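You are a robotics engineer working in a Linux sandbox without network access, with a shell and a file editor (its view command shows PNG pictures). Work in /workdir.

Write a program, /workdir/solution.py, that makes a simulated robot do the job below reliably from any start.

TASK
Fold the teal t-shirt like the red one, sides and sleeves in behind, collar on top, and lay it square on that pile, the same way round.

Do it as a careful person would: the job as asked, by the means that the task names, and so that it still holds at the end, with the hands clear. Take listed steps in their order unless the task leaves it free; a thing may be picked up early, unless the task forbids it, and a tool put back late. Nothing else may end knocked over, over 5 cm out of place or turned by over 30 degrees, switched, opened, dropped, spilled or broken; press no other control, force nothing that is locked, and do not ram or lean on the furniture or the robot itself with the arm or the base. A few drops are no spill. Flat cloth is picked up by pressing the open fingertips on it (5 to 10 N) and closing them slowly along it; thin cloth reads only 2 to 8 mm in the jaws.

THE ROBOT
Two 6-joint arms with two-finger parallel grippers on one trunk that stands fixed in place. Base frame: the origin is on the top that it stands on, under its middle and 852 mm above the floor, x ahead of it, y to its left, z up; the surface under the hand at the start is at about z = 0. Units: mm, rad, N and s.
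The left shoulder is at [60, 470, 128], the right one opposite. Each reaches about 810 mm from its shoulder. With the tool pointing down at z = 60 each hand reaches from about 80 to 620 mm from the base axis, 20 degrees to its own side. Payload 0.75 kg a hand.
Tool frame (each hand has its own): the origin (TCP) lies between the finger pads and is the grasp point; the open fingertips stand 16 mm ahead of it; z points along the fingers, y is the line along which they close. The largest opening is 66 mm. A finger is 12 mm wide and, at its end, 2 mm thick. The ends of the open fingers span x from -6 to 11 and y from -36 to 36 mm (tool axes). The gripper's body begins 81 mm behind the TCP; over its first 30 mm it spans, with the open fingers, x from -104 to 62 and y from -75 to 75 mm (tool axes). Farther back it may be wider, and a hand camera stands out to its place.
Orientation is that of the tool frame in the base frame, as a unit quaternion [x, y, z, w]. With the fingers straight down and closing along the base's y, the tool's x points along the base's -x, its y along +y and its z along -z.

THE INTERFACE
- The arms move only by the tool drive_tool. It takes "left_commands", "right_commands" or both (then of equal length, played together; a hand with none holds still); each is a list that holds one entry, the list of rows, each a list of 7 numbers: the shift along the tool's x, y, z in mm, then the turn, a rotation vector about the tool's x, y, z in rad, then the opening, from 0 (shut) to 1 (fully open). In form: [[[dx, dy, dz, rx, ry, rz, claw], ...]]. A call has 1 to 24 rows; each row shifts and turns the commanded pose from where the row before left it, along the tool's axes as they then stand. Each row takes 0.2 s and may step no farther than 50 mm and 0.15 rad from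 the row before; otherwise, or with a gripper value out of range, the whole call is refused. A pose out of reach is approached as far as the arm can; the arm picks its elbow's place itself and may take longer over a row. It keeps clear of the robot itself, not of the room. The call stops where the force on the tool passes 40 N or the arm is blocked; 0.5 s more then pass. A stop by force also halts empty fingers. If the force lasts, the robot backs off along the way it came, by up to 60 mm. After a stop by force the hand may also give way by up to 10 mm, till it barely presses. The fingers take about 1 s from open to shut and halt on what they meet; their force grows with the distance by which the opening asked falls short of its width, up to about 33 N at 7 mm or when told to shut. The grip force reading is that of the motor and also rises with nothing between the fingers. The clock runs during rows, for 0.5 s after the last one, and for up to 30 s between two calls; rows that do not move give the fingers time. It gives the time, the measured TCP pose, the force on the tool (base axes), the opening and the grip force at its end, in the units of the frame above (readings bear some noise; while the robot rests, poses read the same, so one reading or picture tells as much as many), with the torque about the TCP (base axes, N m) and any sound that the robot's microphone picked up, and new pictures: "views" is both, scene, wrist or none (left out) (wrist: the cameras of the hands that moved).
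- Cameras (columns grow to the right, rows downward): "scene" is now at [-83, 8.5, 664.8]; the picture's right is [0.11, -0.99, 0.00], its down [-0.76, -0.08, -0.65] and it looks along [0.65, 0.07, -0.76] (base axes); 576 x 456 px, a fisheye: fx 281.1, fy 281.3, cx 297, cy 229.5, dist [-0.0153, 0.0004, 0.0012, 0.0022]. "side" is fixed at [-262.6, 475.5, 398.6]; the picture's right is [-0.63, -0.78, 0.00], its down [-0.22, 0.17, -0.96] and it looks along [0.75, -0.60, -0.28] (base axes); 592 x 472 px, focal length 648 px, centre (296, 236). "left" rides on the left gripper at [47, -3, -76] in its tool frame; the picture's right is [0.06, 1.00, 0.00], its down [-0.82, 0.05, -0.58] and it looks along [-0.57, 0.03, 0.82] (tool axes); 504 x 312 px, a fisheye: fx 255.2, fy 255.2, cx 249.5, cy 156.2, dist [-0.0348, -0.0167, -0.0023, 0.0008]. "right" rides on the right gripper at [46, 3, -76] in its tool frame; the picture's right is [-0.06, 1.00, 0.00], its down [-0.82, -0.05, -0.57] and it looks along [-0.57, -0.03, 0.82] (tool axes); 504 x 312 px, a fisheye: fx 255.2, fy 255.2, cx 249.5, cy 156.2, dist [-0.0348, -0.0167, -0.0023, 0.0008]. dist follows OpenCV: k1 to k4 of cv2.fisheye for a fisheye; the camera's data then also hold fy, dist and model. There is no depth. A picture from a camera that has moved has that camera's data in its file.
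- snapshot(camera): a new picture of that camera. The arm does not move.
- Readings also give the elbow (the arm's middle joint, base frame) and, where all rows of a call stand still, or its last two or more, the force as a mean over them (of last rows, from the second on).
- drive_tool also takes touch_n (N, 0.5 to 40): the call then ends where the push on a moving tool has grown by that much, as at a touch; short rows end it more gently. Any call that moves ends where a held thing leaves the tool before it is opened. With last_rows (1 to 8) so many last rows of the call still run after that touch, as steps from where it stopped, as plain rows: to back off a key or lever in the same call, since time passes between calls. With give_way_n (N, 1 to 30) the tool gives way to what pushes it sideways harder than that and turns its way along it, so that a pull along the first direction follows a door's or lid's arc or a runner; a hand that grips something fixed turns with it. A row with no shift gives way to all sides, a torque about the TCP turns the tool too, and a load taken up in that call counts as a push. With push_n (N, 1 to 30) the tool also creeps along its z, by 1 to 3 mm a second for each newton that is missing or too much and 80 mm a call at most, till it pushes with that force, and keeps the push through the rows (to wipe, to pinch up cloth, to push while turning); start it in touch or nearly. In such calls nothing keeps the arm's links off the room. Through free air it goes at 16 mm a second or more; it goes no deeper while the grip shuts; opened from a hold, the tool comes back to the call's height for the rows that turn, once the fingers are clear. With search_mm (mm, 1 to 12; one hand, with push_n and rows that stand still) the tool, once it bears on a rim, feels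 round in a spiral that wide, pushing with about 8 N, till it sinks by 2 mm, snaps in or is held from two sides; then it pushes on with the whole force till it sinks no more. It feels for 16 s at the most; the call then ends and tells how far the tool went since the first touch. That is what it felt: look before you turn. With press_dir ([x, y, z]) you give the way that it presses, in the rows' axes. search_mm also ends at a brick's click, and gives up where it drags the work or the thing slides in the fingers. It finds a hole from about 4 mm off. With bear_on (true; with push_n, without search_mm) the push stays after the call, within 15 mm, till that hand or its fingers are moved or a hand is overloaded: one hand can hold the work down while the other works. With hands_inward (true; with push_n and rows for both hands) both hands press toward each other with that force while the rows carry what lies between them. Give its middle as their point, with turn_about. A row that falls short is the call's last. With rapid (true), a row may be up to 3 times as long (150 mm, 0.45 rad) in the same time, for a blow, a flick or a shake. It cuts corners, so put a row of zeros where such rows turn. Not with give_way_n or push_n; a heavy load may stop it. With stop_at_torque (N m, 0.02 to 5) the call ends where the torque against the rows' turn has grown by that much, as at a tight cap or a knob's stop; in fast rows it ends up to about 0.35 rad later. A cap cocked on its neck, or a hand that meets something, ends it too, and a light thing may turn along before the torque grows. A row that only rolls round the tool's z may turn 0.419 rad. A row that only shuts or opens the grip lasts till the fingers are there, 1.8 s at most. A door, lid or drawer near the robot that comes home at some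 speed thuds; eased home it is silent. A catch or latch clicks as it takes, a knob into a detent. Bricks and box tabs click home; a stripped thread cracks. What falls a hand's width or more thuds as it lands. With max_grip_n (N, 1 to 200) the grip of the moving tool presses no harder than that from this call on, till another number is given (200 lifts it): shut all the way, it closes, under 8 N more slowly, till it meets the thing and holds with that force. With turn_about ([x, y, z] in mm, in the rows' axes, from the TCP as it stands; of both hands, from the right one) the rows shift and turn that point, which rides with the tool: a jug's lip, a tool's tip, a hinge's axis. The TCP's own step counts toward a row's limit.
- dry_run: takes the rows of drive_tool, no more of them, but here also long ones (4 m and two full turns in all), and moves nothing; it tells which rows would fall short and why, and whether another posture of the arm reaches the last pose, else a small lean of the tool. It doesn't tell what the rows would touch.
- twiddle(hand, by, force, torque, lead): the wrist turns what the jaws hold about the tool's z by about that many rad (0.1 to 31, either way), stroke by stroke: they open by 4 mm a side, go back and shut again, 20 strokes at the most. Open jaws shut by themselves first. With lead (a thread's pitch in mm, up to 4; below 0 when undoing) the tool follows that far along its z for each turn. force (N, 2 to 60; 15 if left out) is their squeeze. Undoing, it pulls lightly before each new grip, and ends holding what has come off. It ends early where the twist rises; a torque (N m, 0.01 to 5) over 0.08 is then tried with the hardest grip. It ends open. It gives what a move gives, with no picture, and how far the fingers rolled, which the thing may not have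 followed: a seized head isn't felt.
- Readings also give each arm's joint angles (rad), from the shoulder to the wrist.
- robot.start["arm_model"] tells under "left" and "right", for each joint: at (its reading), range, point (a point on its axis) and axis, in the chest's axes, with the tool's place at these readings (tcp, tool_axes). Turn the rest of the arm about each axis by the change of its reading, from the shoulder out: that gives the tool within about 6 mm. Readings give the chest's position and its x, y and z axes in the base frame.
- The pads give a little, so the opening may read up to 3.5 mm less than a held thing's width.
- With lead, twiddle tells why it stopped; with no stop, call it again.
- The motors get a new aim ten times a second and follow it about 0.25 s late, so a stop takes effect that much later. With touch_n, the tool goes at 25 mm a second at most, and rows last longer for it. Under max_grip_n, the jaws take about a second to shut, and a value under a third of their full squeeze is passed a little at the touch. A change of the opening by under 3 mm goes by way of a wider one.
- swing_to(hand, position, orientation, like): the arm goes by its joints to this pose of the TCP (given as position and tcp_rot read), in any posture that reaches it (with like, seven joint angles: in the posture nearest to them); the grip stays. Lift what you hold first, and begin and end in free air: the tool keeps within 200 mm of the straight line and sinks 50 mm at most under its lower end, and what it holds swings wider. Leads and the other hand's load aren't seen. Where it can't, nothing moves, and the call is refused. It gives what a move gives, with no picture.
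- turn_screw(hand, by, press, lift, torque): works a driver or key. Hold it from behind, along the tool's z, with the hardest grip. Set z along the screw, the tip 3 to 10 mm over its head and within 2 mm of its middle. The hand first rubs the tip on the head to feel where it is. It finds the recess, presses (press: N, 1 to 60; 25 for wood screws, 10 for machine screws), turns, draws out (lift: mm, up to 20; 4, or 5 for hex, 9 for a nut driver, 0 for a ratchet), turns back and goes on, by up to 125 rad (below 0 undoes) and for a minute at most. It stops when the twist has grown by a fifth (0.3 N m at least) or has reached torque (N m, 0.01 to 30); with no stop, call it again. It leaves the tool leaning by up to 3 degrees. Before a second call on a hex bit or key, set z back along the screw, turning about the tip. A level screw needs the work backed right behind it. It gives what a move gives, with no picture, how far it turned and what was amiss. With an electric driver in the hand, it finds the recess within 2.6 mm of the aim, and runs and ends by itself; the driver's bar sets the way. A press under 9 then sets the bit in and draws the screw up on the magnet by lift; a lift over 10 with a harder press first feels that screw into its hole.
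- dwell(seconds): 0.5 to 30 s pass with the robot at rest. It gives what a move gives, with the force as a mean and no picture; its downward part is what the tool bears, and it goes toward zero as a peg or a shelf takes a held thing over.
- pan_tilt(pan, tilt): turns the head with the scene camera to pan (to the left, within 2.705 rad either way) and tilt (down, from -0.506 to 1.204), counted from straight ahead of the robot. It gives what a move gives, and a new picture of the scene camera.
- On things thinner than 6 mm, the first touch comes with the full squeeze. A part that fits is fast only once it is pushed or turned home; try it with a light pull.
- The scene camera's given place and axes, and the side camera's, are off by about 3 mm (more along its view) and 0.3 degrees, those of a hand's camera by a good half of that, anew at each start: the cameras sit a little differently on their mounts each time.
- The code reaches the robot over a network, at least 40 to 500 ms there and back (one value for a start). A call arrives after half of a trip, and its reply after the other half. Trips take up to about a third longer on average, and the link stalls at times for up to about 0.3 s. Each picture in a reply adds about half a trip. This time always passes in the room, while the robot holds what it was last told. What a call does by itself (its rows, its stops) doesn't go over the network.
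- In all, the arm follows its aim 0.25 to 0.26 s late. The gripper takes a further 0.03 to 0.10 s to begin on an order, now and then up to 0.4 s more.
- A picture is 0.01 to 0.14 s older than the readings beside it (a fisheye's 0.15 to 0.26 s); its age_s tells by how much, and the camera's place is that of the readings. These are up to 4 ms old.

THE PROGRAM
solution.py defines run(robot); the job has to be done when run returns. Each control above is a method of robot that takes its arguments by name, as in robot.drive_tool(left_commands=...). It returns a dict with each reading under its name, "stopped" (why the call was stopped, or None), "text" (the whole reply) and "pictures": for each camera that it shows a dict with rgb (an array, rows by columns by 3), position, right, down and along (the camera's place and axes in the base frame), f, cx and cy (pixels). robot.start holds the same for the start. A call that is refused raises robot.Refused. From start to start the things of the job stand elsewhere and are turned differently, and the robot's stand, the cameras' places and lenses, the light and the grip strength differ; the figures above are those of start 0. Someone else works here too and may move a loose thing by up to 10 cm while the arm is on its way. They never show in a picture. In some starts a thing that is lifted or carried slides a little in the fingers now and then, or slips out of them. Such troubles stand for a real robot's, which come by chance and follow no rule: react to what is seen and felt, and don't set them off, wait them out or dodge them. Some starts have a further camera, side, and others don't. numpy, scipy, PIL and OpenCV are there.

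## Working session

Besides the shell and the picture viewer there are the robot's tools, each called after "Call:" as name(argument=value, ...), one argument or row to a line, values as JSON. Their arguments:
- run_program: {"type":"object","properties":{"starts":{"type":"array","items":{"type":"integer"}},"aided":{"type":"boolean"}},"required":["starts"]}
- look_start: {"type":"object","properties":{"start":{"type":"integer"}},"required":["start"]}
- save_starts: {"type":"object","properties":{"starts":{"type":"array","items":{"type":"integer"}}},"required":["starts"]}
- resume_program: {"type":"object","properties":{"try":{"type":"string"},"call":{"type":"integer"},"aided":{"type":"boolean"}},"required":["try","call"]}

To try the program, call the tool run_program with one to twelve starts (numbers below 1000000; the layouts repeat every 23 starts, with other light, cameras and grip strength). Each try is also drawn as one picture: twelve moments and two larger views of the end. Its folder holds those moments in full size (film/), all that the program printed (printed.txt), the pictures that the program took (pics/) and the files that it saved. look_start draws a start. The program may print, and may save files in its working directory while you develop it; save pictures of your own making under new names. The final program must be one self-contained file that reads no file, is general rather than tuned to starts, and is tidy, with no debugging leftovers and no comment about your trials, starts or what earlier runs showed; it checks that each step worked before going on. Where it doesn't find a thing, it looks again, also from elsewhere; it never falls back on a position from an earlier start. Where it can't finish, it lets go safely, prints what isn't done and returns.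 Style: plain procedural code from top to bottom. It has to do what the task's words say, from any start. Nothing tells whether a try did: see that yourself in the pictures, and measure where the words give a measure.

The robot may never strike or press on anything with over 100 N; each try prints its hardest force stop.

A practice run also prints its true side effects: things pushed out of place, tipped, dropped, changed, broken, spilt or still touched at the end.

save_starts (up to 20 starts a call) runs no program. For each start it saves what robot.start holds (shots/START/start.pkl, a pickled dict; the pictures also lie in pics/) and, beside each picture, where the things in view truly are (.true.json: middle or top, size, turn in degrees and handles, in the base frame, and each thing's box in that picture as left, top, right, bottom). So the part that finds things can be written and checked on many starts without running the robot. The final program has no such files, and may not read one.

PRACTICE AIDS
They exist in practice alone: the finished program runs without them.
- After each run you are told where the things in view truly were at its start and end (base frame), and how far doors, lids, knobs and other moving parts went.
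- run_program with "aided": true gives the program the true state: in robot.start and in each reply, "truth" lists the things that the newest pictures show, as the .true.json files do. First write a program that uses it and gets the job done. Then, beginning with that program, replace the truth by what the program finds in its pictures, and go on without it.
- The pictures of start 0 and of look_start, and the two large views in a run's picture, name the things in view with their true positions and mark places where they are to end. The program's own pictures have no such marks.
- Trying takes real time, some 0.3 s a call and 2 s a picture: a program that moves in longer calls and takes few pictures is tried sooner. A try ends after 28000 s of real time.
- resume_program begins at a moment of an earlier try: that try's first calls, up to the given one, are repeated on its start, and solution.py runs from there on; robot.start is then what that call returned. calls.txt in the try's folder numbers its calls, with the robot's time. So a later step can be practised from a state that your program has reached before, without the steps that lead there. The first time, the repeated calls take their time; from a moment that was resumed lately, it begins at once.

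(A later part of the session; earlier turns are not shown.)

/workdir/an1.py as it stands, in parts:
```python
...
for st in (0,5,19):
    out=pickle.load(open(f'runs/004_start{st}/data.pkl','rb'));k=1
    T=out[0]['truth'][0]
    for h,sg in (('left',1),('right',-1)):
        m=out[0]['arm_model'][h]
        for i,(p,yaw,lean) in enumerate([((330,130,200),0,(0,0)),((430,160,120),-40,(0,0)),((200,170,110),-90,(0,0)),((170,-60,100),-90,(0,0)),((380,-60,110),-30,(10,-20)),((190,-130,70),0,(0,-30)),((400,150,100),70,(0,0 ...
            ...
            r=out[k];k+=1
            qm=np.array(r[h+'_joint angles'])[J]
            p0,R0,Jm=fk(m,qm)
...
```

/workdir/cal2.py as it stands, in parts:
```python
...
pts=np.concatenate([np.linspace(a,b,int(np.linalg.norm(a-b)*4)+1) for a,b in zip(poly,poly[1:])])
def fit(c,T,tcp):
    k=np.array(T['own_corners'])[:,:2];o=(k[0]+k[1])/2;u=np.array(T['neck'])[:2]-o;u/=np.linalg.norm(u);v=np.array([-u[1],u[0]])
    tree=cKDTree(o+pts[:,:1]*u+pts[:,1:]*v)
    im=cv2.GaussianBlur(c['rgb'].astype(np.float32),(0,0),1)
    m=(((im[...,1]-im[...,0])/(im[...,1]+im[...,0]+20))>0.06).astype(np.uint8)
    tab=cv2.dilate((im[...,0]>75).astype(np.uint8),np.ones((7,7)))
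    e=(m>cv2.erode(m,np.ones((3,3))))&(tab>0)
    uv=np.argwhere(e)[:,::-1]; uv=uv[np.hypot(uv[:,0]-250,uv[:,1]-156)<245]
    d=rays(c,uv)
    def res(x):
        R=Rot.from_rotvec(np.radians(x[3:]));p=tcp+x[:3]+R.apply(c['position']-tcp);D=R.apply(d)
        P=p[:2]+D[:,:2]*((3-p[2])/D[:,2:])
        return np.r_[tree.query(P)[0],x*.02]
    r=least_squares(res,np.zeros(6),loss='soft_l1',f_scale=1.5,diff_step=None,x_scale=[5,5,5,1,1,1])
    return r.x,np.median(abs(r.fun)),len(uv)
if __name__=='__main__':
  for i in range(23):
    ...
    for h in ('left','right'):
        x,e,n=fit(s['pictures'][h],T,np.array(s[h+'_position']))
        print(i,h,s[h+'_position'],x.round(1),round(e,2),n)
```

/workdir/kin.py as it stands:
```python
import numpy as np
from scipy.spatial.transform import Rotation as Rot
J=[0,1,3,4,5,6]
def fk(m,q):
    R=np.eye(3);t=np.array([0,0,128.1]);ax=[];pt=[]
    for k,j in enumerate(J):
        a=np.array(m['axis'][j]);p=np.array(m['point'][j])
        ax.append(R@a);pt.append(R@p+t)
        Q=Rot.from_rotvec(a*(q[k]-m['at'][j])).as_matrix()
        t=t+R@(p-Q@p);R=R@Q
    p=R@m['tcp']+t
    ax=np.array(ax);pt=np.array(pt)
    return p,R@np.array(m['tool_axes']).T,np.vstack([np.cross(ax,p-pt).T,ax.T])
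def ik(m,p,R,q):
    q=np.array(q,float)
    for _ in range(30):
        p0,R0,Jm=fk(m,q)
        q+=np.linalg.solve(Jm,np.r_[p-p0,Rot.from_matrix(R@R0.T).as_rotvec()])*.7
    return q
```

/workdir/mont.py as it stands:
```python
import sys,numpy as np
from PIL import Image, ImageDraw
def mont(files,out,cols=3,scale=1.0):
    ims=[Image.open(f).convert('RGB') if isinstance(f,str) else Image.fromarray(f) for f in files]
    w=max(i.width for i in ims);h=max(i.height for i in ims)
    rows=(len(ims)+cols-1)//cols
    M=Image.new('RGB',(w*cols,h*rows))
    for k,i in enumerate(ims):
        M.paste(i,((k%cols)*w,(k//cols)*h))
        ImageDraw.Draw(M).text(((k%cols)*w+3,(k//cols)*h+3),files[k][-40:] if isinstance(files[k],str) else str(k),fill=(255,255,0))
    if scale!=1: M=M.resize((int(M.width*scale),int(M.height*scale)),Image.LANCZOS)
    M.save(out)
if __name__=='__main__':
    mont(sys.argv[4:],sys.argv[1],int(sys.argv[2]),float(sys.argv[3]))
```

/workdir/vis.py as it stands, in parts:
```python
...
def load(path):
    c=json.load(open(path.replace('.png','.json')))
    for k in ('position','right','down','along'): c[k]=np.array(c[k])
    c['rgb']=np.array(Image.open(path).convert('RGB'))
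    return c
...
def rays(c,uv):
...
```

```bash
cd /workdir; cat > an2.py <<'E'
from kin import *
from cal2 import *
from mont import mont
np.set_printoptions(suppress=True,linewidth=200)
def tealness(rgb):
    im=cv2.GaussianBlur(rgb.astype(np.float32),(0,0),0.8)
    lo=im.min(2); w=np.median(im[lo>np.percentile(lo,80)],0)
    im=im/w
    r,g,b=im[...,0],im[...,1],im[...,2]
    return ((g-r)/(g+r+0.1)>0.11)&(b<1.6*g), r
def edge_px(rgb):
    m,r=tealness(rgb);m=m.astype(np.uint8)
    m=cv2.morphologyEx(m,cv2.MORPH_OPEN,np.ones((5,5)))
    tab=cv2.dilate(((r>0.42)&(m==0)).astype(np.uint8),np.ones((5,5)))
    e=(cv2.dilate(m,np.ones((3,3)))>cv2.erode(m,np.ones((3,3))))&(tab>0)
    return np.argwhere(e)[:,::-1],m
if __name__=='__main__':
  for st in (0,5,19):
    out=pickle.load(open(f'runs/004_start{st}/data.pkl','rb'))
    T=out[0]['truth'][0]
    k=np.array(T['own_corners'])[:,:2];o=(k[0]+k[1])/2;u=np.array(T['neck'])[:2]-o;u/=np.linalg.norm(u);v=np.array([-u[1],u[0]])
    tree=cKDTree(o+pts[:,:1]*u+pts[:,1:]*v)
    ims=[]
    for h,rs in (('left',[out[0]]+out[1:9]),('right',[out[0]]+out[11:19])):
        m=out[0]['arm_model'][h];data=[]
        for r in rs:
            c=r['pictures'][h];uv,_=edge_px(c['rgb']);im=c['rgb'].copy();im[uv[:,1],uv[:,0]]=(255,0,0);ims.append(im)
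            q=np.array(r[h+'_joint angles'])[J];p,R,_=fk(m,q)
            data.append((q,R.T@(c['position']-p),rays(c,uv[::5])@R))
        def res(x,sel):
            o=[]
            for q,cp,d in [data[i] for i in sel]:
                p,R,_=fk(m,q+np.radians(x[:6]));C=p+R@cp+x[6:9];D=d@R.T
                L=(3-C[2])/np.minimum(D[:,2:],-.1)
                o.append(tree.query(C[:2]+D[:,:2]*L)[0]*np.minimum(1,-D[:,2]*300/L[:,0]))
            return o
        for sel in (range(9),[0,1,3]):
            x=np.zeros(9)
            for fs in (8,2):
                x=least_squares(lambda x:np.r_[np.concatenate(res(x,sel)),x[:6]*.5,x[6:]*.5],x,loss='cauchy',f_scale=fs).x
            print(st,h,x.round(1),[float(round(np.median(a),1)) for a in res(x,range(9))])
    if st==5: mont(ims,'m1.png',4,0.9)
E
python3 an2.py
```

```text
0 left [ 0.4  0.1 -0.3 -2.3  1.1 -0.5  3.7 -1.6 -4.2] [0.7, 0.8, 1.3, 0.7, 0.6, 1.4, 0.7, 1.3, 1.4]
0 left [ 0.7  1.  -1.1 -1.8  1.2 -0.4  6.   4.  -2.4] [0.7, 0.8, 1.5, 0.7, 3.2, 2.7, 1.8, 1.0, 1.3]
0 right [ 1.7  0.2  0.3 -4.6 -1.9 -0.3 -0.7  1.6  2.9] [0.9, 0.8, 1.1, 0.8, 0.8, 1.2, 0.5, 1.0, 1.2]
0 right [ 1.2  1.   0.6 -4.4 -2.7 -0.7 -4.5  2.  10.8] [0.8, 0.8, 1.8, 0.6, 1.6, 1.5, 1.2, 1.6, 1.1]
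5 left [ -0.9   0.4  -0.8   2.9  -2.7   3.6 -11.2   5.2   0.2] [0.8, 0.9, 1.3, 0.8, 0.7, 1.3, 0.9, 1.5, 1.1]
5 left [ -0.6   0.9  -1.3   2.8  -2.4   3.9 -10.1   7.1   2.3] [0.8, 0.8, 1.1, 0.7, 1.2, 1.3, 1.1, 2.2, 1.5]
5 right [  1.2  -0.3  -2.1   1.7   1.2   1.6   3.4 -14.1  -9.2] [1.2, 1.1, 0.8, 1.3, 3.7, 4.4, 27.1, 0.5, 1.0]
5 right [ -0.3   1.7  -3.    3.2   0.9   0.1   1.4 -16.8  -1.6] [0.9, 1.0, 1.8, 0.6, 4.0, 6.2, 37.7, 4.2, 1.1]
19 left [-0.7  0.2 -0.5  0.8 -0.7  3.9 -4.7 -0.4  0.1] [1.0, 1.0, 1.6, 0.7, 1.1, 0.9, 1.1, 1.7, 1.1]
19 left [-0.6  1.5 -2.2  0.9 -0.1  3.9 -6.2  6.8 -0.6] [0.8, 0.8, 2.7, 0.6, 3.6, 3.3, 2.2, 1.4, 1.7]
19 right [-0.4  0.5  0.2 -0.1 -2.1 -0.7 -9.2  1.8  9.2] [1.2, 1.3, 1.2, 0.9, 1.2, 1.0, 0.6, 1.6, 1.2]
19 right [ -1.    2.   -2.8   0.3  -1.2  -1.7 -14.7  -6.2  -0.2] [0.9, 1.0, 5.0, 0.6, 3.6, 3.3, 2.8, 4.7, 2.0]
```

View /workdir/m1.png

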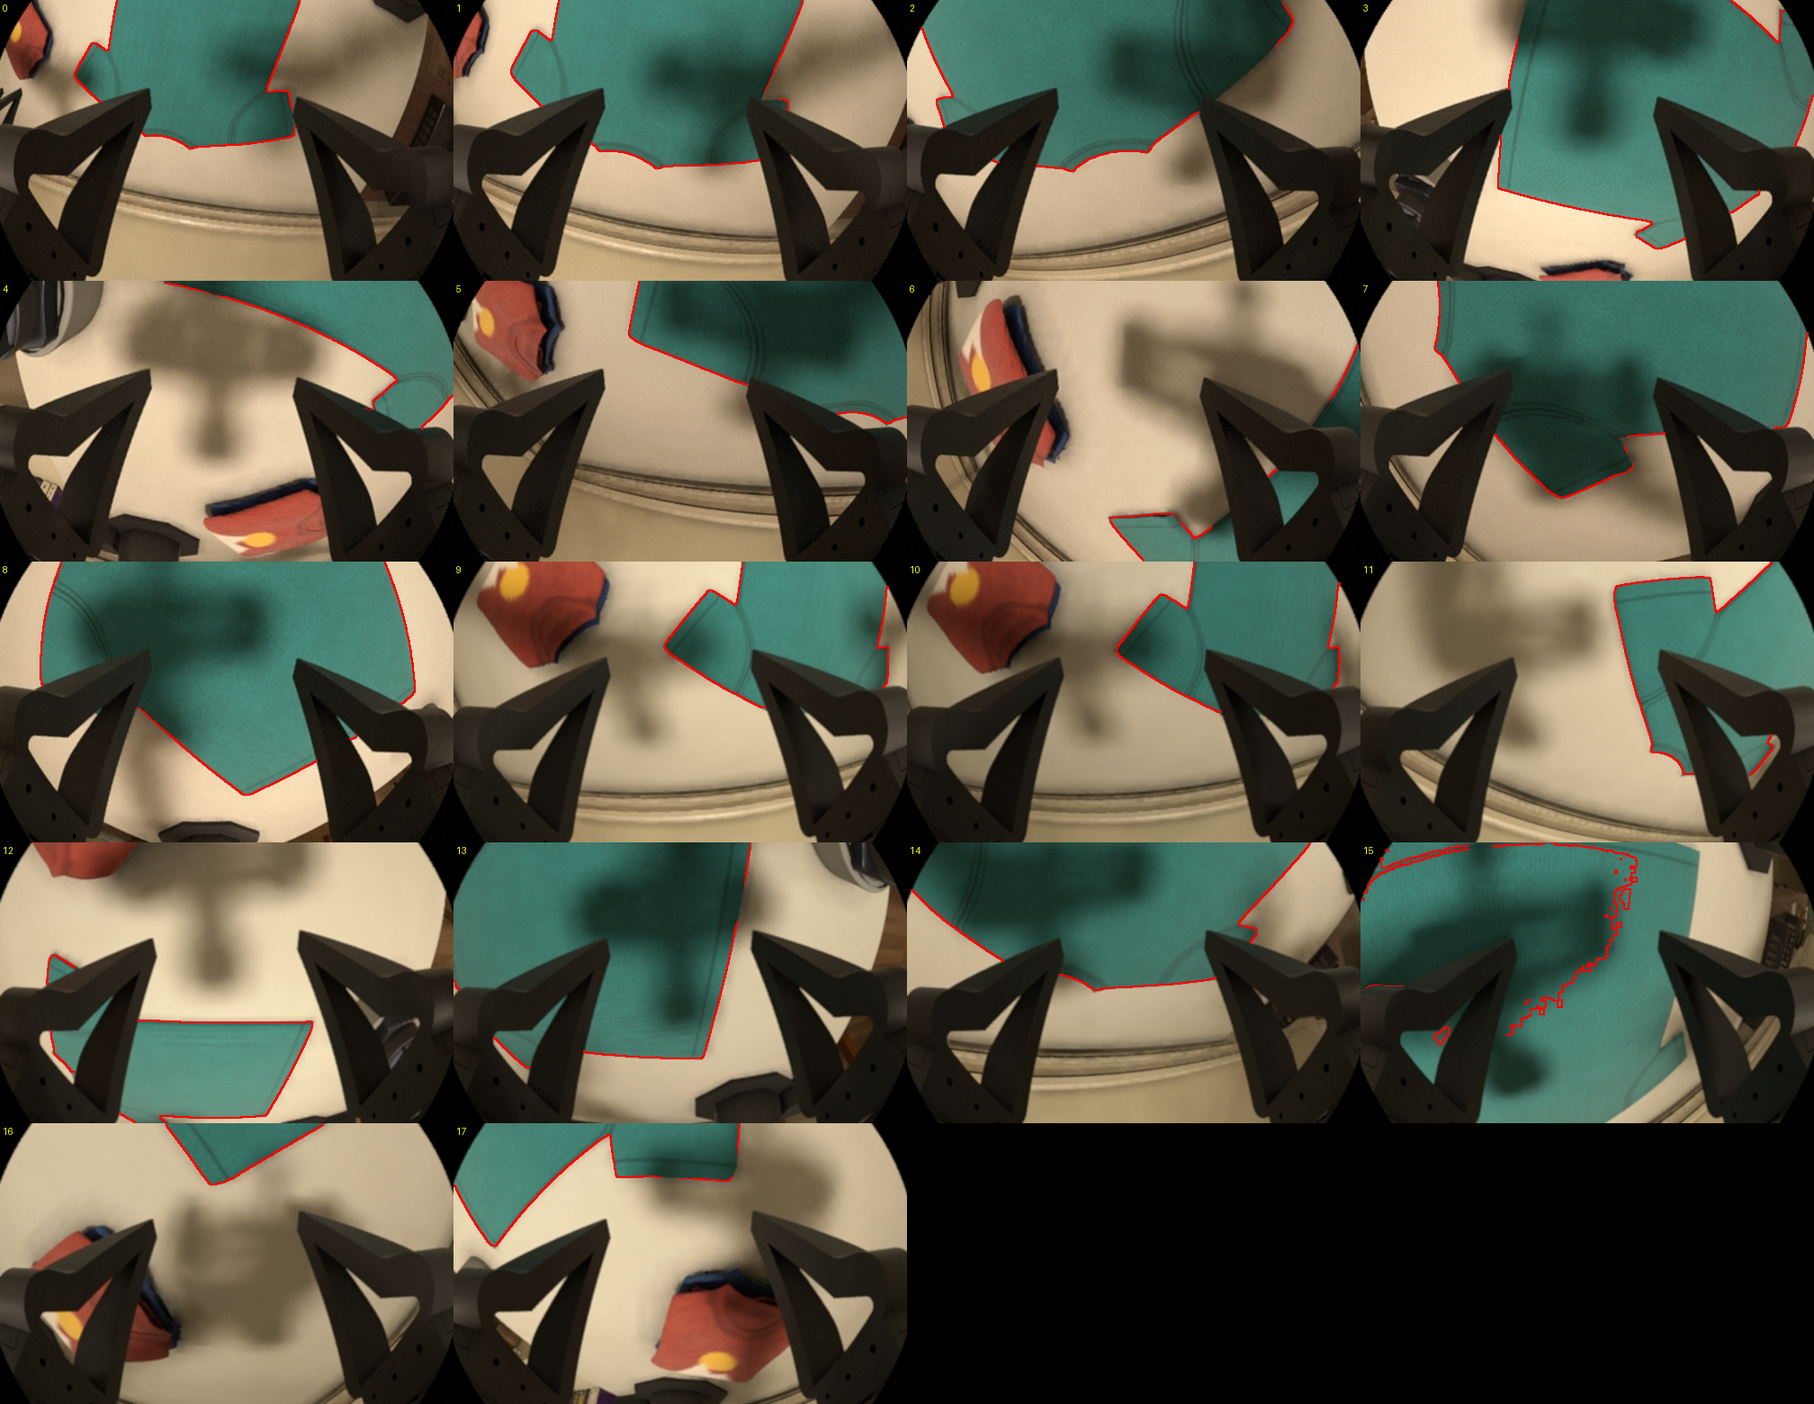

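```bash
cd /workdir; cat > core.py <<'E'
import cv2
import numpy as np
from scipy.optimize import least_squares
from scipy.spatial import cKDTree
from scipy.spatial.transform import Rotation

HANDS = ("left", "right")
SIDE = {"left": 1, "right": -1}
JOINTS = [0, 1, 3, 4, 5, 6]
TIP = np.array([2.0, 0.0, 16.0])
UP = np.array([0.0, 0.0, 1.0])
FULL_OPEN = 66.0
MAP_CORNER = np.array([-100.0, -650.0])
MAP_SIZE = (800, 1250)
arms = {}


class Trouble(Exception):
    """A step has not worked."""


# ---------------------------------------------------------------- geometry

def unit(vector):
    return np.asarray(vector, float) / max(np.linalg.norm(vector), 1e-9)


def left_of(direction):
    return np.array([-direction[1], direction[0]])


def heading(direction):
    return float(np.arctan2(direction[1], direction[0]))


def toward(angle):
    return np.array([np.cos(angle), np.sin(angle)])


def wrap(angle, period=2 * np.pi):
    return (angle + period / 2) % period - period / 2


def turn_matrix(rotation_vector):
    return cv2.Rodrigues(np.array(rotation_vector, float))[0]


def pose(place, height, yaw, opening, lean=(0.0, 0.0)):
    """Fingertip x, y, z, yaw, lean of the fingers toward x and y, opening in mm."""
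    return np.array([place[0], place[1], height, yaw, lean[0], lean[1], opening], float)


def tool_frame(hand_pose):
    axes = (turn_matrix([hand_pose[5], -hand_pose[4], 0]) @ turn_matrix(UP * hand_pose[3])
            @ np.diag([-1.0, 1.0, -1.0]))
    return hand_pose[:3] - axes @ TIP, axes


# ---------------------------------------------------------------- arms

def forward(hand, angles):
    """TCP place, tool axes and Jacobian for six joint angles."""
    model = arms[hand]["model"]
    turn, shift, axes, points = np.eye(3), arms[hand]["chest"], [], []
    for angle, joint in zip(angles, JOINTS):
        axis, point = unit(model["axis"][joint]), np.array(model["point"][joint])
        axes.append(turn @ axis)
        points.append(turn @ point + shift)
        step = turn_matrix(axis * (angle - model["at"][joint]))
        shift = shift + turn @ (point - step @ point)
        turn = turn @ step
    place = turn @ model["tcp"] + shift
    jacobian = np.vstack([np.cross(axes, place - np.array(points)).T, np.transpose(axes)])
    return place, turn @ arms[hand]["tool_axes"], jacobian


def inverse(hand, place, axes, angles):
    for _ in range(30):
        now_place, now_axes, jacobian = forward(hand, angles)
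        error = np.r_[place - now_place, Rotation.from_matrix(axes @ now_axes.T).as_rotvec()]
        if np.abs(error[:3]).max() < 0.05 and np.abs(error[3:]).max() < 5e-4:
            return angles
        step = np.linalg.lstsq(jacobian, error, rcond=None)[0]
        angles = angles + step * min(1.0, 0.3 / np.abs(step).max())
    raise Trouble(f"the {hand} hand cannot reach {place.round()}")


def set_up(robot):
    start = robot.start
    for hand in HANDS:
        model, chest = start["arm_model"][hand], np.array(start["chest position"])
        place = np.array(start[hand + "_position"])
        axes = Rotation.from_quat(start[hand + "_tcp_rot"]).as_matrix()
        tip = place + axes @ TIP
        arms[hand] = {
            "model": model, "chest": chest, "shoulder": chest + model["point"][1],
            "tool_axes": Rotation.from_matrix(np.transpose(model["tool_axes"])).as_matrix(),
            "offsets": np.zeros(9), "angles": np.array(model["at"])[JOINTS],
            "aim": (place, axes), "reply": start,
            "pose": pose(tip, tip[2], heading(-axes[:, 0]), start[hand + "_width"])}


def true_frame(hand, reply, offsets=None):
    offsets = arms[hand]["offsets"] if offsets is None else offsets
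    place, axes, _ = forward(hand, np.array(reply[hand + "_joint angles"])[JOINTS] + offsets[:6])
    return place + offsets[6:], axes


def fingertips(hand):
    place, axes = true_frame(hand, arms[hand]["reply"])
    return place + axes @ TIP


def width(hand):
    return arms[hand]["reply"][hand + "_width"]


def rows_for(hand, poses):
    """drive_tool rows through the poses, and the arm's state after them."""
    arm = arms[hand]
    angles, (last_place, last_axes), rows = arm["angles"], arm["aim"], []
    for hand_pose in poses:
        place, axes = tool_frame(hand_pose)
        angles = inverse(hand, place - arm["offsets"][6:], axes, angles)
        place, axes, _ = forward(hand, angles - arm["offsets"][:6])
        turn = Rotation.from_matrix(last_axes.T @ axes).as_rotvec()
        claw = np.clip(hand_pose[6] / FULL_OPEN, 0, 1)
        rows.append(np.r_[last_axes.T @ (place - last_place), turn, claw].tolist())
        last_place, last_axes = place, axes
    return rows, {"angles": angles, "aim": (last_place, last_axes), "pose": poses[-1]}


def move(robot, paths, step=40.0, turn=0.12, grip=20.0, rest=0, views="none"):
    """Takes one hand or both through their lists of poses, in step with each other."""
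    tracks = {hand: [arms[hand]["pose"]] for hand in paths}
    for goals in zip(*paths.values()):
        gaps = [goal - tracks[hand][-1] for hand, goal in zip(paths, goals)]
        count = int(np.ceil(max(max(np.linalg.norm(gap[:3]) / step, np.linalg.norm(gap[3:6]) / turn,
                                    abs(gap[6]) / grip, 1) for gap in gaps)))
        for hand, goal in zip(paths, goals):
            tracks[hand] += list(np.linspace(tracks[hand][-1], goal, count + 1)[1:])
    tracks = {hand: track[1:] + track[-1:] * rest for hand, track in tracks.items()}
    length = max(map(len, tracks.values()))
    for first in range(0, length, 24):
        plans = {hand: rows_for(hand, track[first:first + 24]) for hand, track in tracks.items()}
        reply = robot.drive_tool(views=views if first + 24 >= length else "none",
                                 **{hand + "_commands": [plan[0]] for hand, plan in plans.items()})
        for hand in HANDS:
            arms[hand].update(plans[hand][1] if hand in plans else {}, reply=reply)
        dev_log(reply, paths)  # DEV
        if reply["stopped"]:
            raise Trouble(f"a move was stopped: {reply['stopped']}")
    return reply


def changed(hand, shift=(0.0, 0.0), height=None, opening=None):
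    """The hand's present pose with a few things changed."""
    new = arms[hand]["pose"].copy()
    new[:2] += shift
    new[2] = new[2] if height is None else height
    new[6] = new[6] if opening is None else opening
    return new


# ---------------------------------------------------------------- seeing

def distortion(camera, angle):
    return 1 + sum(k * angle ** (2 * n + 2) for n, k in enumerate(camera["dist"]))


def project(camera, points):
    offset = points - camera["position"]
    x, y, z = (offset @ camera[axis] for axis in ("right", "down", "along"))
    radius = np.hypot(x, y) + 1e-9
    angle = np.arctan2(radius, z)
    scale = angle * distortion(camera, angle) / radius
    return camera["cx"] + camera["f"] * x * scale, camera["cy"] + camera["fy"] * y * scale


def rays(camera, pixels):
    x = (pixels[:, 0] - camera["cx"]) / camera["f"]
    y = (pixels[:, 1] - camera["cy"]) / camera["fy"]
    angle = radius = np.hypot(x, y) + 1e-9
    for _ in range(10):
        angle = radius / distortion(camera, angle)
    local = np.c_[x * np.sin(angle) / radius, y * np.sin(angle) / radius, np.cos(angle)]
    return local @ np.array([camera["right"], camera["down"], camera["along"]])


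def on_plane(origin, directions, height):
    return origin[:2] + directions[:, :2] * (height - origin[2]) / np.minimum(directions[:, 2:], -0.05)


def balanced(camera):
    """Red, green and blue of a picture, each relative to the bright table top."""
    image = cv2.GaussianBlur(camera["rgb"].astype(np.float32), (0, 0), 0.8)
    red, green = image[..., 0], image[..., 1]
    plain = image[(red > 0.85 * green) & (red < 1.5 * green) & (green > 60)]
    if len(plain) < 200:
        return cv2.split(image / 180)
    return cv2.split(image / np.median(plain[plain[:, 1] >= np.median(plain[:, 1])], axis=0))


def teal_mask(camera):
    red, green, blue = balanced(camera)
    mask = ((green - red) / (green + red + 0.1) > 0.11) & (blue < 1.6 * green)
    return cv2.morphologyEx(mask.astype(np.uint8), cv2.MORPH_OPEN, np.ones((3, 3)))


def top_view(camera, mask, height):
    """A picture's mask laid on a level plane: one cell per mm, rows along x, columns along y."""
    x, y = np.mgrid[0:MAP_SIZE[0]:5, 0:MAP_SIZE[1]:5] + 2.0
    grid = np.dstack([x + MAP_CORNER[0], y + MAP_CORNER[1], np.full_like(x, height)])
    columns, rows = (cv2.resize(part.astype(np.float32), MAP_SIZE[::-1]) for part in project(camera, grid))
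    return (cv2.remap(mask * 255, columns, rows, cv2.INTER_LINEAR) > 127).astype(np.uint8)


def outline_of(view, least_area=8000):
    contours, _ = cv2.findContours(view, cv2.RETR_EXTERNAL, cv2.CHAIN_APPROX_NONE)
    largest = max(contours, key=cv2.contourArea, default=None)
    if largest is None or cv2.contourArea(largest) < least_area:
        return None
    return largest[:, 0, ::-1] + MAP_CORNER


def edge_pixels(camera):
    """Pixels where the teal cloth borders on the table."""
    mask = cv2.morphologyEx(teal_mask(camera), cv2.MORPH_OPEN, np.ones((5, 5)))
    table = ((balanced(camera)[0] > 0.42) & (mask == 0)).astype(np.uint8)
    border = cv2.morphologyEx(mask, cv2.MORPH_GRADIENT, np.ones((3, 3)))
    return np.argwhere(border & cv2.dilate(table, np.ones((5, 5))))[:, ::-1]


def hand_camera(hand, reply, offsets=None):
    """A hand's picture with its camera put where the calibrated arm has it."""
    camera = dict(reply["pictures"][hand])
    place, axes = true_frame(hand, reply, offsets)
    turn = axes @ Rotation.from_quat(reply[hand + "_tcp_rot"]).as_matrix().T
    camera["position"] = place + turn @ (camera["position"] - np.array(reply[hand + "_position"]))
    for axis in ("right", "down", "along"):
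        camera[axis] = turn @ camera[axis]
    return camera


def outline_misses(offsets, hand, sights, tree):
    misses = []
    for reply, pixels in sights:
        camera = hand_camera(hand, reply, offsets)
        directions = rays(camera, pixels)
        weight = np.minimum(1, 300 * directions[:, 2] ** 2 / reply["pictures"][hand]["position"][2])
        miss = tree.query(on_plane(camera["position"], directions, 3.0))[0] * weight
        misses.append(np.sqrt(np.log1p((miss / 3) ** 2)))
    return np.r_[np.concatenate(misses), np.degrees(offsets[:6]) * [1, 1, 1, 0.3, 0.3, 0.3], offsets[6:] * 0.2]


def fit_offsets(hand, replies, outline):
    sights = [(reply, edge_pixels(reply["pictures"][hand])[::9]) for reply in replies]
    fit = least_squares(outline_misses, np.zeros(9), x_scale=[0.01] * 6 + [4.0] * 3, max_nfev=40,
                        args=(hand, sights, cKDTree(outline)))
    return fit.x, float(np.median(fit.fun))


def crossing(outline, origin, direction, band=4.0):
    """How far along direction from origin the outline is last crossed."""
    offset = outline - origin
    near = np.abs(offset @ left_of(direction)) < band
    if not near.any():
        raise Trouble("the shirt is not where it was laid")
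    along = offset[near] @ direction
    return float(np.mean(along[along > along.max() - 2 * band]))


def inside_points(outline, spacing=4):
    view = np.zeros(MAP_SIZE, np.uint8)
    cv2.fillPoly(view, [np.round(outline - MAP_CORNER)[:, ::-1].astype(np.int32)], 1)
    return np.argwhere(view[::spacing, ::spacing]) * spacing + MAP_CORNER


def flat_shirt(outline):
    """Middle of the hem, direction to the collar and measures of the spread-out shirt."""
    middle, tree = inside_points(outline).mean(axis=0), cKDTree(outline)
    offset = outline[::6] - middle
    angles = np.radians(np.arange(-90, 90, 0.5))
    misses = [tree.query(middle + 2 * np.outer(offset @ toward(a), toward(a)) - offset)[0].mean() for a in angles]
    up = toward(angles[np.argmin(misses)])
    if offset[np.argmax(np.abs(offset @ left_of(up)))] @ up < 0:
        up = -up
    across = left_of(up)
    hem = middle - up * crossing(outline, middle, -up, 30)
    along, aside = (outline - hem) @ up, (outline - hem) @ across
    waist = hem + up * along.max() / 4
    return {"hem": hem, "up": up, "length": along.max(), "span": np.ptp(aside), "lopsided": min(misses),
            "width": crossing(outline, waist, across, 20) + crossing(outline, waist, -across, 20),
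            "cuff": (along[aside.argmax()] + along[aside.argmin()]) / 2}


def park_pose(hand):
    return pose([300, 400 * SIDE[hand]], 230, -0.8 * SIDE[hand], 40)


def look(robot, height=4.0):
    reply = move(robot, {hand: [changed(hand, height=max(110, arms[hand]["pose"][2])), park_pose(hand)] for hand in HANDS},
                 views="scene")
    camera = reply["pictures"]["scene"]
    return outline_of(top_view(camera, teal_mask(camera), height))


def calibrate(robot):
    outline = look(robot)
    middle = outline.mean(axis=0)
    x, y = np.clip(middle[0], 280, 380), np.clip(middle[1], 0, 80)
    tours = {"left": [((x, y + 230), 220, -1.57), ((x + 70, y + 200), 120, -0.3), ((x - 110, y + 170), 130, -2.3),
                      ((x + 10, 30), 170, -0.6), ((230, -40), 150, -2.0)],
             "right": [((230, 50), 150, 2.0), ((x + 10, -10), 170, 0.9), ((x - 90, y - 190), 140, 2.2),
                       ((x + 60, y - 330), 160, 1.3), ((x, y - 380), 240, 1.57)]}
    replies = []
    for stops in zip(*tours.values()):
        replies.append(move(robot, {hand: [pose(*stop, FULL_OPEN)] for hand, stop in zip(tours, stops)},
                            rest=4, views="wrist"))
    for hand in HANDS:
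        arms[hand]["offsets"], miss = fit_offsets(hand, replies, outline)
        print(hand, np.degrees(arms[hand]["offsets"][:6]).round(1), arms[hand]["offsets"][6:].round(1), miss)  # DEV
E
cat > dev.py <<'E'

import pickle, inspect
DEVLOG=[]
def dev_log(reply,paths):
    tag='/'.join(f.function for f in inspect.stack(0)[2:4][::-1])
    s=f"{reply['clock']:.0f} {tag}"
    rec={'tag':tag,'clock':reply['clock']}
    for h in paths:
        a=arms[h]
        s+=f" | {h[0]} {a['pose'][:3].round().astype(int)} e{(fingertips(h)-a['pose'][:3]).round().astype(int)} F{np.round(reply[h+'_contact_force']).astype(int)} w{reply[h+'_width']}"
        rec[h]=(a['angles']-a['offsets'][:6],np.array(reply[h+'_joint angles'])[JOINTS],a['pose'])
    DEVLOG.append(rec)
    open('log.txt','a').write(s+' '+str(reply['stopped'] or '')+('  SHORT '+reply['text'][-300:] if 'short' in reply['text'] else '')+'\n')
    pickle.dump(DEVLOG,open('devlog.pkl','wb'))
def dev_snap(robot,*names):
    for n in names:
        try: robot.snapshot(camera=n)
        except Exception as e: pass
E
cat > e3.py <<'E'
def run(robot):
    set_up(robot)
    robot.pan_tilt(pan=0,tilt=1.05)
    calibrate(robot)
    sh=flat_shirt(look(robot));print(sh)
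    up=sh['up'];v=left_of(up);a=heading(up)
    for h,s,kind,d,g in [('left',20,'edge',18,14),('right',20,'edge',30,14),('left',170,'scoop',22,0),('right',170,'para',12,30)]:
        o=look(robot);out=v*SIDE[h];p=sh['hem']+up*s;e=p+out*crossing(o,p,out)
        if kind=='edge':
            c=e+out*(g-d)/2
            move(robot,{h:[pose(c,60,a,d+g),pose(c,20,a,d+g)]})
            move(robot,{h:[pose(c,-10,a,d+g)]},step=8,rest=2,views='wrist')
            move(robot,{h:[pose(e-out*(d-2),-10,a,0)]},grip=4,rest=1,views='wrist')
        elif kind=='para':
            c=e-out*d
            move(robot,{h:[pose(c,60,a-SIDE[h]*1.57,g),pose(c,20,a-SIDE[h]*1.57,g)]})
            move(robot,{h:[changed(h,height=-10)]},step=8,rest=2,views='wrist')
            move(robot,{h:[changed(h,height=-12,opening=0)]},grip=4,rest=1,views='wrist')
        else:
            t=0.6;w=36;L=-out*t
            c=e-out*(w/2*np.cos(t));z=w/2*np.sin(t)
            move(robot,{h:[pose(c+out*15,z+60,a,w,L),pose(c+out*15,z+20,a,w,L)]})
            move(robot,{h:[pose(c+out*15,z-8,a,w,L),pose(c-out*d,z-8,a,w,L)]},step=6,rest=2,views='wrist')
            move(robot,{h:[pose(e-out*d,-8,a,0,L)]},grip=4,rest=1,views='wrist')
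        move(robot,{h:[changed(h,-out*10,height=55)]},step=12,rest=2,views='wrist')
        dev_snap(robot,'side')
        move(robot,{h:[changed(h,out*10,height=5)]},step=12)
        move(robot,{h:[changed(h,out*10,height=8,opening=35),changed(h,out*25,height=60,opening=35)]},step=12,grip=10,rest=1,views='wrist')
    look(robot)
E
cat core.py dev.py e3.py > solution.py
```

```text
(no output)
```

Call:
run_program(
  starts=[1,16],
  aided=true,
)

```text
start 1: the program ran to its end; ended at 112 s after 41 calls; force stops 0; side effects: none; picture: runs/005_start1/film.png
truly, at the start (base frame, mm): teal t-shirt middle [338.0, 113.0, 2.0], its own corners (two of the hem, then the upper outer ends) [[99.0, 26.0, 2.0], [185.0, 315.0, 3.0], [501.0, 305.0, 3.0], [370.0, -137.0, 3.0]], the middle of its top edge [511.0, 62.0, 2.0], 100% lying open; folded red t-shirt middle [156.0, -251.0, 30.0], turned -86.0 degrees; folded blue t-shirt middle [163.0, -256.0, 10.0], turned -88.0 degrees
truly, at the end (base frame, mm): teal t-shirt middle [317.0, 121.0, 3.0], its own corners (two of the hem, then the upper outer ends) [[89.0, 42.0, 4.0], [178.0, 311.0, 15.0], [450.0, 314.0, 1.0], [347.0, -123.0, 1.0]], the middle of its top edge [487.0, 76.0, 2.0], 100% lying open; folded red t-shirt middle [156.0, -251.0, 30.0], turned -86.0 degrees; folded blue t-shirt middle [163.0, -256.0, 10.0], turned -88.0 degrees
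left [ 0.1  0.7 -0.4 -0.8  0.  -1. ] [ 6.  -0.   1.1] 0.2726453264574928
right [-0.1 -0.2 -0.1 -0.1 -0.7 -0.1] [3.9 5.6 0.5] 0.24215542092186082
{'hem': array([148.10574727, 173.29230909]), 'up': array([ 0.95881973, -0.28401534]), 'length': np.float64(395.7840751243643), 'span': np.float64(470.8765456613411), 'lopsided': np.float64(1.1441964297814584), 'width': 298.1889120004042, 'cuff': np.float64(292.69923146306974)}

start 16: the program crashed; ended at 8 s after 3 calls; force stops 0; side effects: none; picture: runs/005_start16/film.png
truly, at the start (base frame, mm): teal t-shirt middle [405.0, -3.0, 2.0], its own corners (two of the hem, then the upper outer ends) [[199.0, -152.0, 2.0], [201.0, 149.0, 3.0], [508.0, 227.0, 3.0], [504.0, -234.0, 3.0]], the middle of its top edge [585.0, -4.0, 2.0], 100% lying open; folded red t-shirt middle [372.0, -355.0, 30.0], turned -54.0 degrees; folded blue t-shirt middle [378.0, -361.0, 10.0], turned -57.0 degrees
truly, at the end (base frame, mm): teal t-shirt middle [405.0, -3.0, 2.0], its own corners (two of the hem, then the upper outer ends) [[199.0, -152.0, 2.0], [201.0, 149.0, 3.0], [508.0, 227.0, 3.0], [504.0, -234.0, 3.0]], the middle of its top edge [585.0, -4.0, 2.0], 100% lying open
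Traceback (most recent call last):
  File "solution.py", line 344, in run
    calibrate(robot)
    ~~~~~~~~~^^^^^^^
  File "solution.py", line 318, in calibrate
    replies.append(move(robot, {hand: [pose(*stop, FULL_OPEN)] for hand, stop in zip(tours, stops)},
                   ~~~~^^^^^^^^^^^^^^^^^^^^^^^^^^^^^^^^^^^^^^^^^^^^^^^^^^^^^^^^^^^^^^^^^^^^^^^^^^^^^
  File "solution.py", line 145, in move
    plans = {hand: rows_for(hand, track[first:first + 24]) for hand, track in tracks.items()}
                   ~~~~~~~~^^^^^^^^^^^^^^^^^^^^^^^^^^^^^^^
  File "solution.py", line 124, in rows_for
    angles = inverse(hand, place - arm["offsets"][6:], axes, angles)
  File "solution.py", line 85, in inverse
    raise Trouble(f"the {hand} hand cannot reach {place.round()}")
<run_path>.Trouble: the right hand cannot reach [318.  19. 177.]
```

```bash
cd /workdir; cat runs/005_start1/log.txt; ls runs/005_start1/pics/*.png | xargs -n1 basename | tr '\n' ' '
```

```text
4 calibrate/look | l [300 400 230] e[ 1 -1  0] F[10 -5  8] w40.3 | r [ 300 -400  230] e[ 2  1 -2] F[11  4  4] w40.2 
8 run/calibrate | l [340 310 220] e[-3  3  1] F[-9  5 -6] w63.7 | r [230  50 150] e[ 1 -1  4] F[ -8 -26 -10] w65.8 
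12 run/calibrate | l [410 280 120] e[-3  0  2] F[-8  4 -1] w63.7 | r [350 -10 170] e[-2  0  3] F[ -9 -14  -6] w65.8 
17 run/calibrate | l [230 250 130] e[ 2 -1 -1] F[ 8 -9  0] w63.7 | r [ 250 -110  140] e[ 1  1 -8] F[ 8 15  1] w65.8 
21 run/calibrate | l [350  30 170] e[1 2 4] F[-14  22 -11] w63.7 | r [ 400 -250  160] e[-2  0  1] F[-9 -5 -3] w65.8 
25 run/calibrate | l [230 -40 150] e[1 1 2] F[-2 11 -2] w63.7 | r [ 340 -300  240] e[ 2  2 -5] F[9 8 4] w65.8 
31 run/look | l [300 400 230] e[ 1  0 -2] F[ 7 -4  2] w40.0 | r [ 300 -400  230] e[ 2  0 -3] F[8 2 4] w40.2 
32 run/look | l [300 400 230] e[ 2  1 -2] F[ 6 -3  1] w40.0 | r [ 300 -400  230] e[ 2  0 -3] F[8 3 4] w40.2 
35 <module>/run | l [209 308  20] e[ 3 -2  5] F[3 0 7] w32.2 
37 <module>/run | l [209 308 -10] e[ 6 -7 12] F[-1  5 35] w31.7 
40 <module>/run | l [205 294 -10] e[ 7 -3 12] F[-7 17 31] w2.1 
42 <module>/run | l [202 285  55] e[-2  3 -2] F[  1   0 -11] w1.9 
44 <module>/run | l [205 294   5] e[ 1 -2  6] F[ 0 -3  6] w1.9 
46 <module>/run | l [212 318  60] e[-4  2 -2] F[ -1  -1 -10] w34.6 
49 run/look | l [300 400 230] e[-2  1  1] F[-7  3 -8] w42.1 | r [ 300 -400  230] e[ 1  0 -3] F[6 1 1] w40.2 
53 <module>/run | r [128  35  20] e[5 3 6] F[2 3 6] w44.2 
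55 <module>/run | r [128  35 -10] e[ 5  8 17] F[ 2  9 18] w43.5 
58 <module>/run | r [134  55 -10] e[ 3  5 18] F[-1 -9 14] w2.9 
60 <module>/run | r [137  64  55] e[ 1 -2 -8] F[ -2 -12  -5] w2.7 
62 <module>/run | r [134  55   5] e[2 2 5] F[0 6 4] w2.7 
65 <module>/run | r [127  31  60] e[  2   0 -16] F[ 4 20 -3] w34.6 
69 run/look | l [300 400 230] e[-1  0  2] F[-2  2 -1] w40.3 | r [ 300 -400  230] e[-1 -1 -7] F[ 0  2 -7] w40.5 
71 <module>/run | l [354 271  30] e[ 2 -2  8] F[2 0 6] w36.0 
74 <module>/run | l [344 236   2] e[ 9  9 10] F[ 4 16 16] w36.3 
77 <module>/run | l [348 250  -8] e[ 3 -7 12] F[ 0 -4 12] w3.4 
79 <module>/run | l [345 240  55] e[-3  1 -7] F[-1  1 -9] w3.0 
81 <module>/run | l [348 250   5] e[ 1 -2  7] F[ 3 -1  5] w3.0 
84 <module>/run | l [355 274  60] e[-5  0 -7] F[-2 -2 -9] w34.6 
87 run/look | l [300 400 230] e[-1  1 -5] F[ 1  1 -8] w39.7 | r [ 300 -400  230] e[-1 -1 -4] F[ 3  2 -1] w40.5 
90 <module>/run | r [276   6  20] e[3 1 7] F[1 3 5] w30.6 
92 <module>/run | r [276   6 -10] e[ 6  5 17] F[-3 -8 10] w29.8 
101 <module>/run | r [276   6 -12] e[ 4  7 19] F[-2 -2 13] w5.1 
103 <module>/run | r [279  16  55] e[ 1 -2 -8] F[ -4 -10  -5] w4.6 
105 <module>/run | r [276   6   5] e[1 2 4] F[2 7 4] w4.5 
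108 <module>/run | r [269 -18  60] e[  0   1 -13] F[ 8 18 -2] w35.4 
111 run/look | l [300 400 230] e[-1  1 -1] F[ 5 -1  0] w39.7 | r [ 300 -400  230] e[-1 -1 -5] F[ 3  2 -5] w39.8 
000_left.png 000_right.png 000_scene.png 000_side.png 001_scene.png 002_scene.png 003_left.png 003_right.png 004_left.png 004_right.png 006_left.png 006_right.png 008_left.png 008_right.png 009_left.png 009_right.png 011_scene.png 012_scene.png 014_left.png 015_left.png 017_left.png 018_side.png 020_left.png 022_scene.png 024_right.png 026_right.png 027_right.png 029_side.png 031_right.png 032_scene.png 034_left.png 036_left.png 037_left.png 038_side.png 041_left.png 042_scene.png 044_right.png 046_right.png 048_right.png 049_side.png 051_right.png 053_scene.png 
```

```bash
cd /workdir/runs/005_start1/pics; python3 /workdir/mont.py /workdir/m1.png 4 0.95 {014,015,017,020}_left.png {024,026,027,031}_right.png {034,036,037,041}_left.png {044,046,048,051}_right.png;  python3 /workdir/mont.py /workdir/m2.png 4 0.8 {018,029,038,049}_side.png {022,032,042,053}_scene.png
```

```text
(no output)
```

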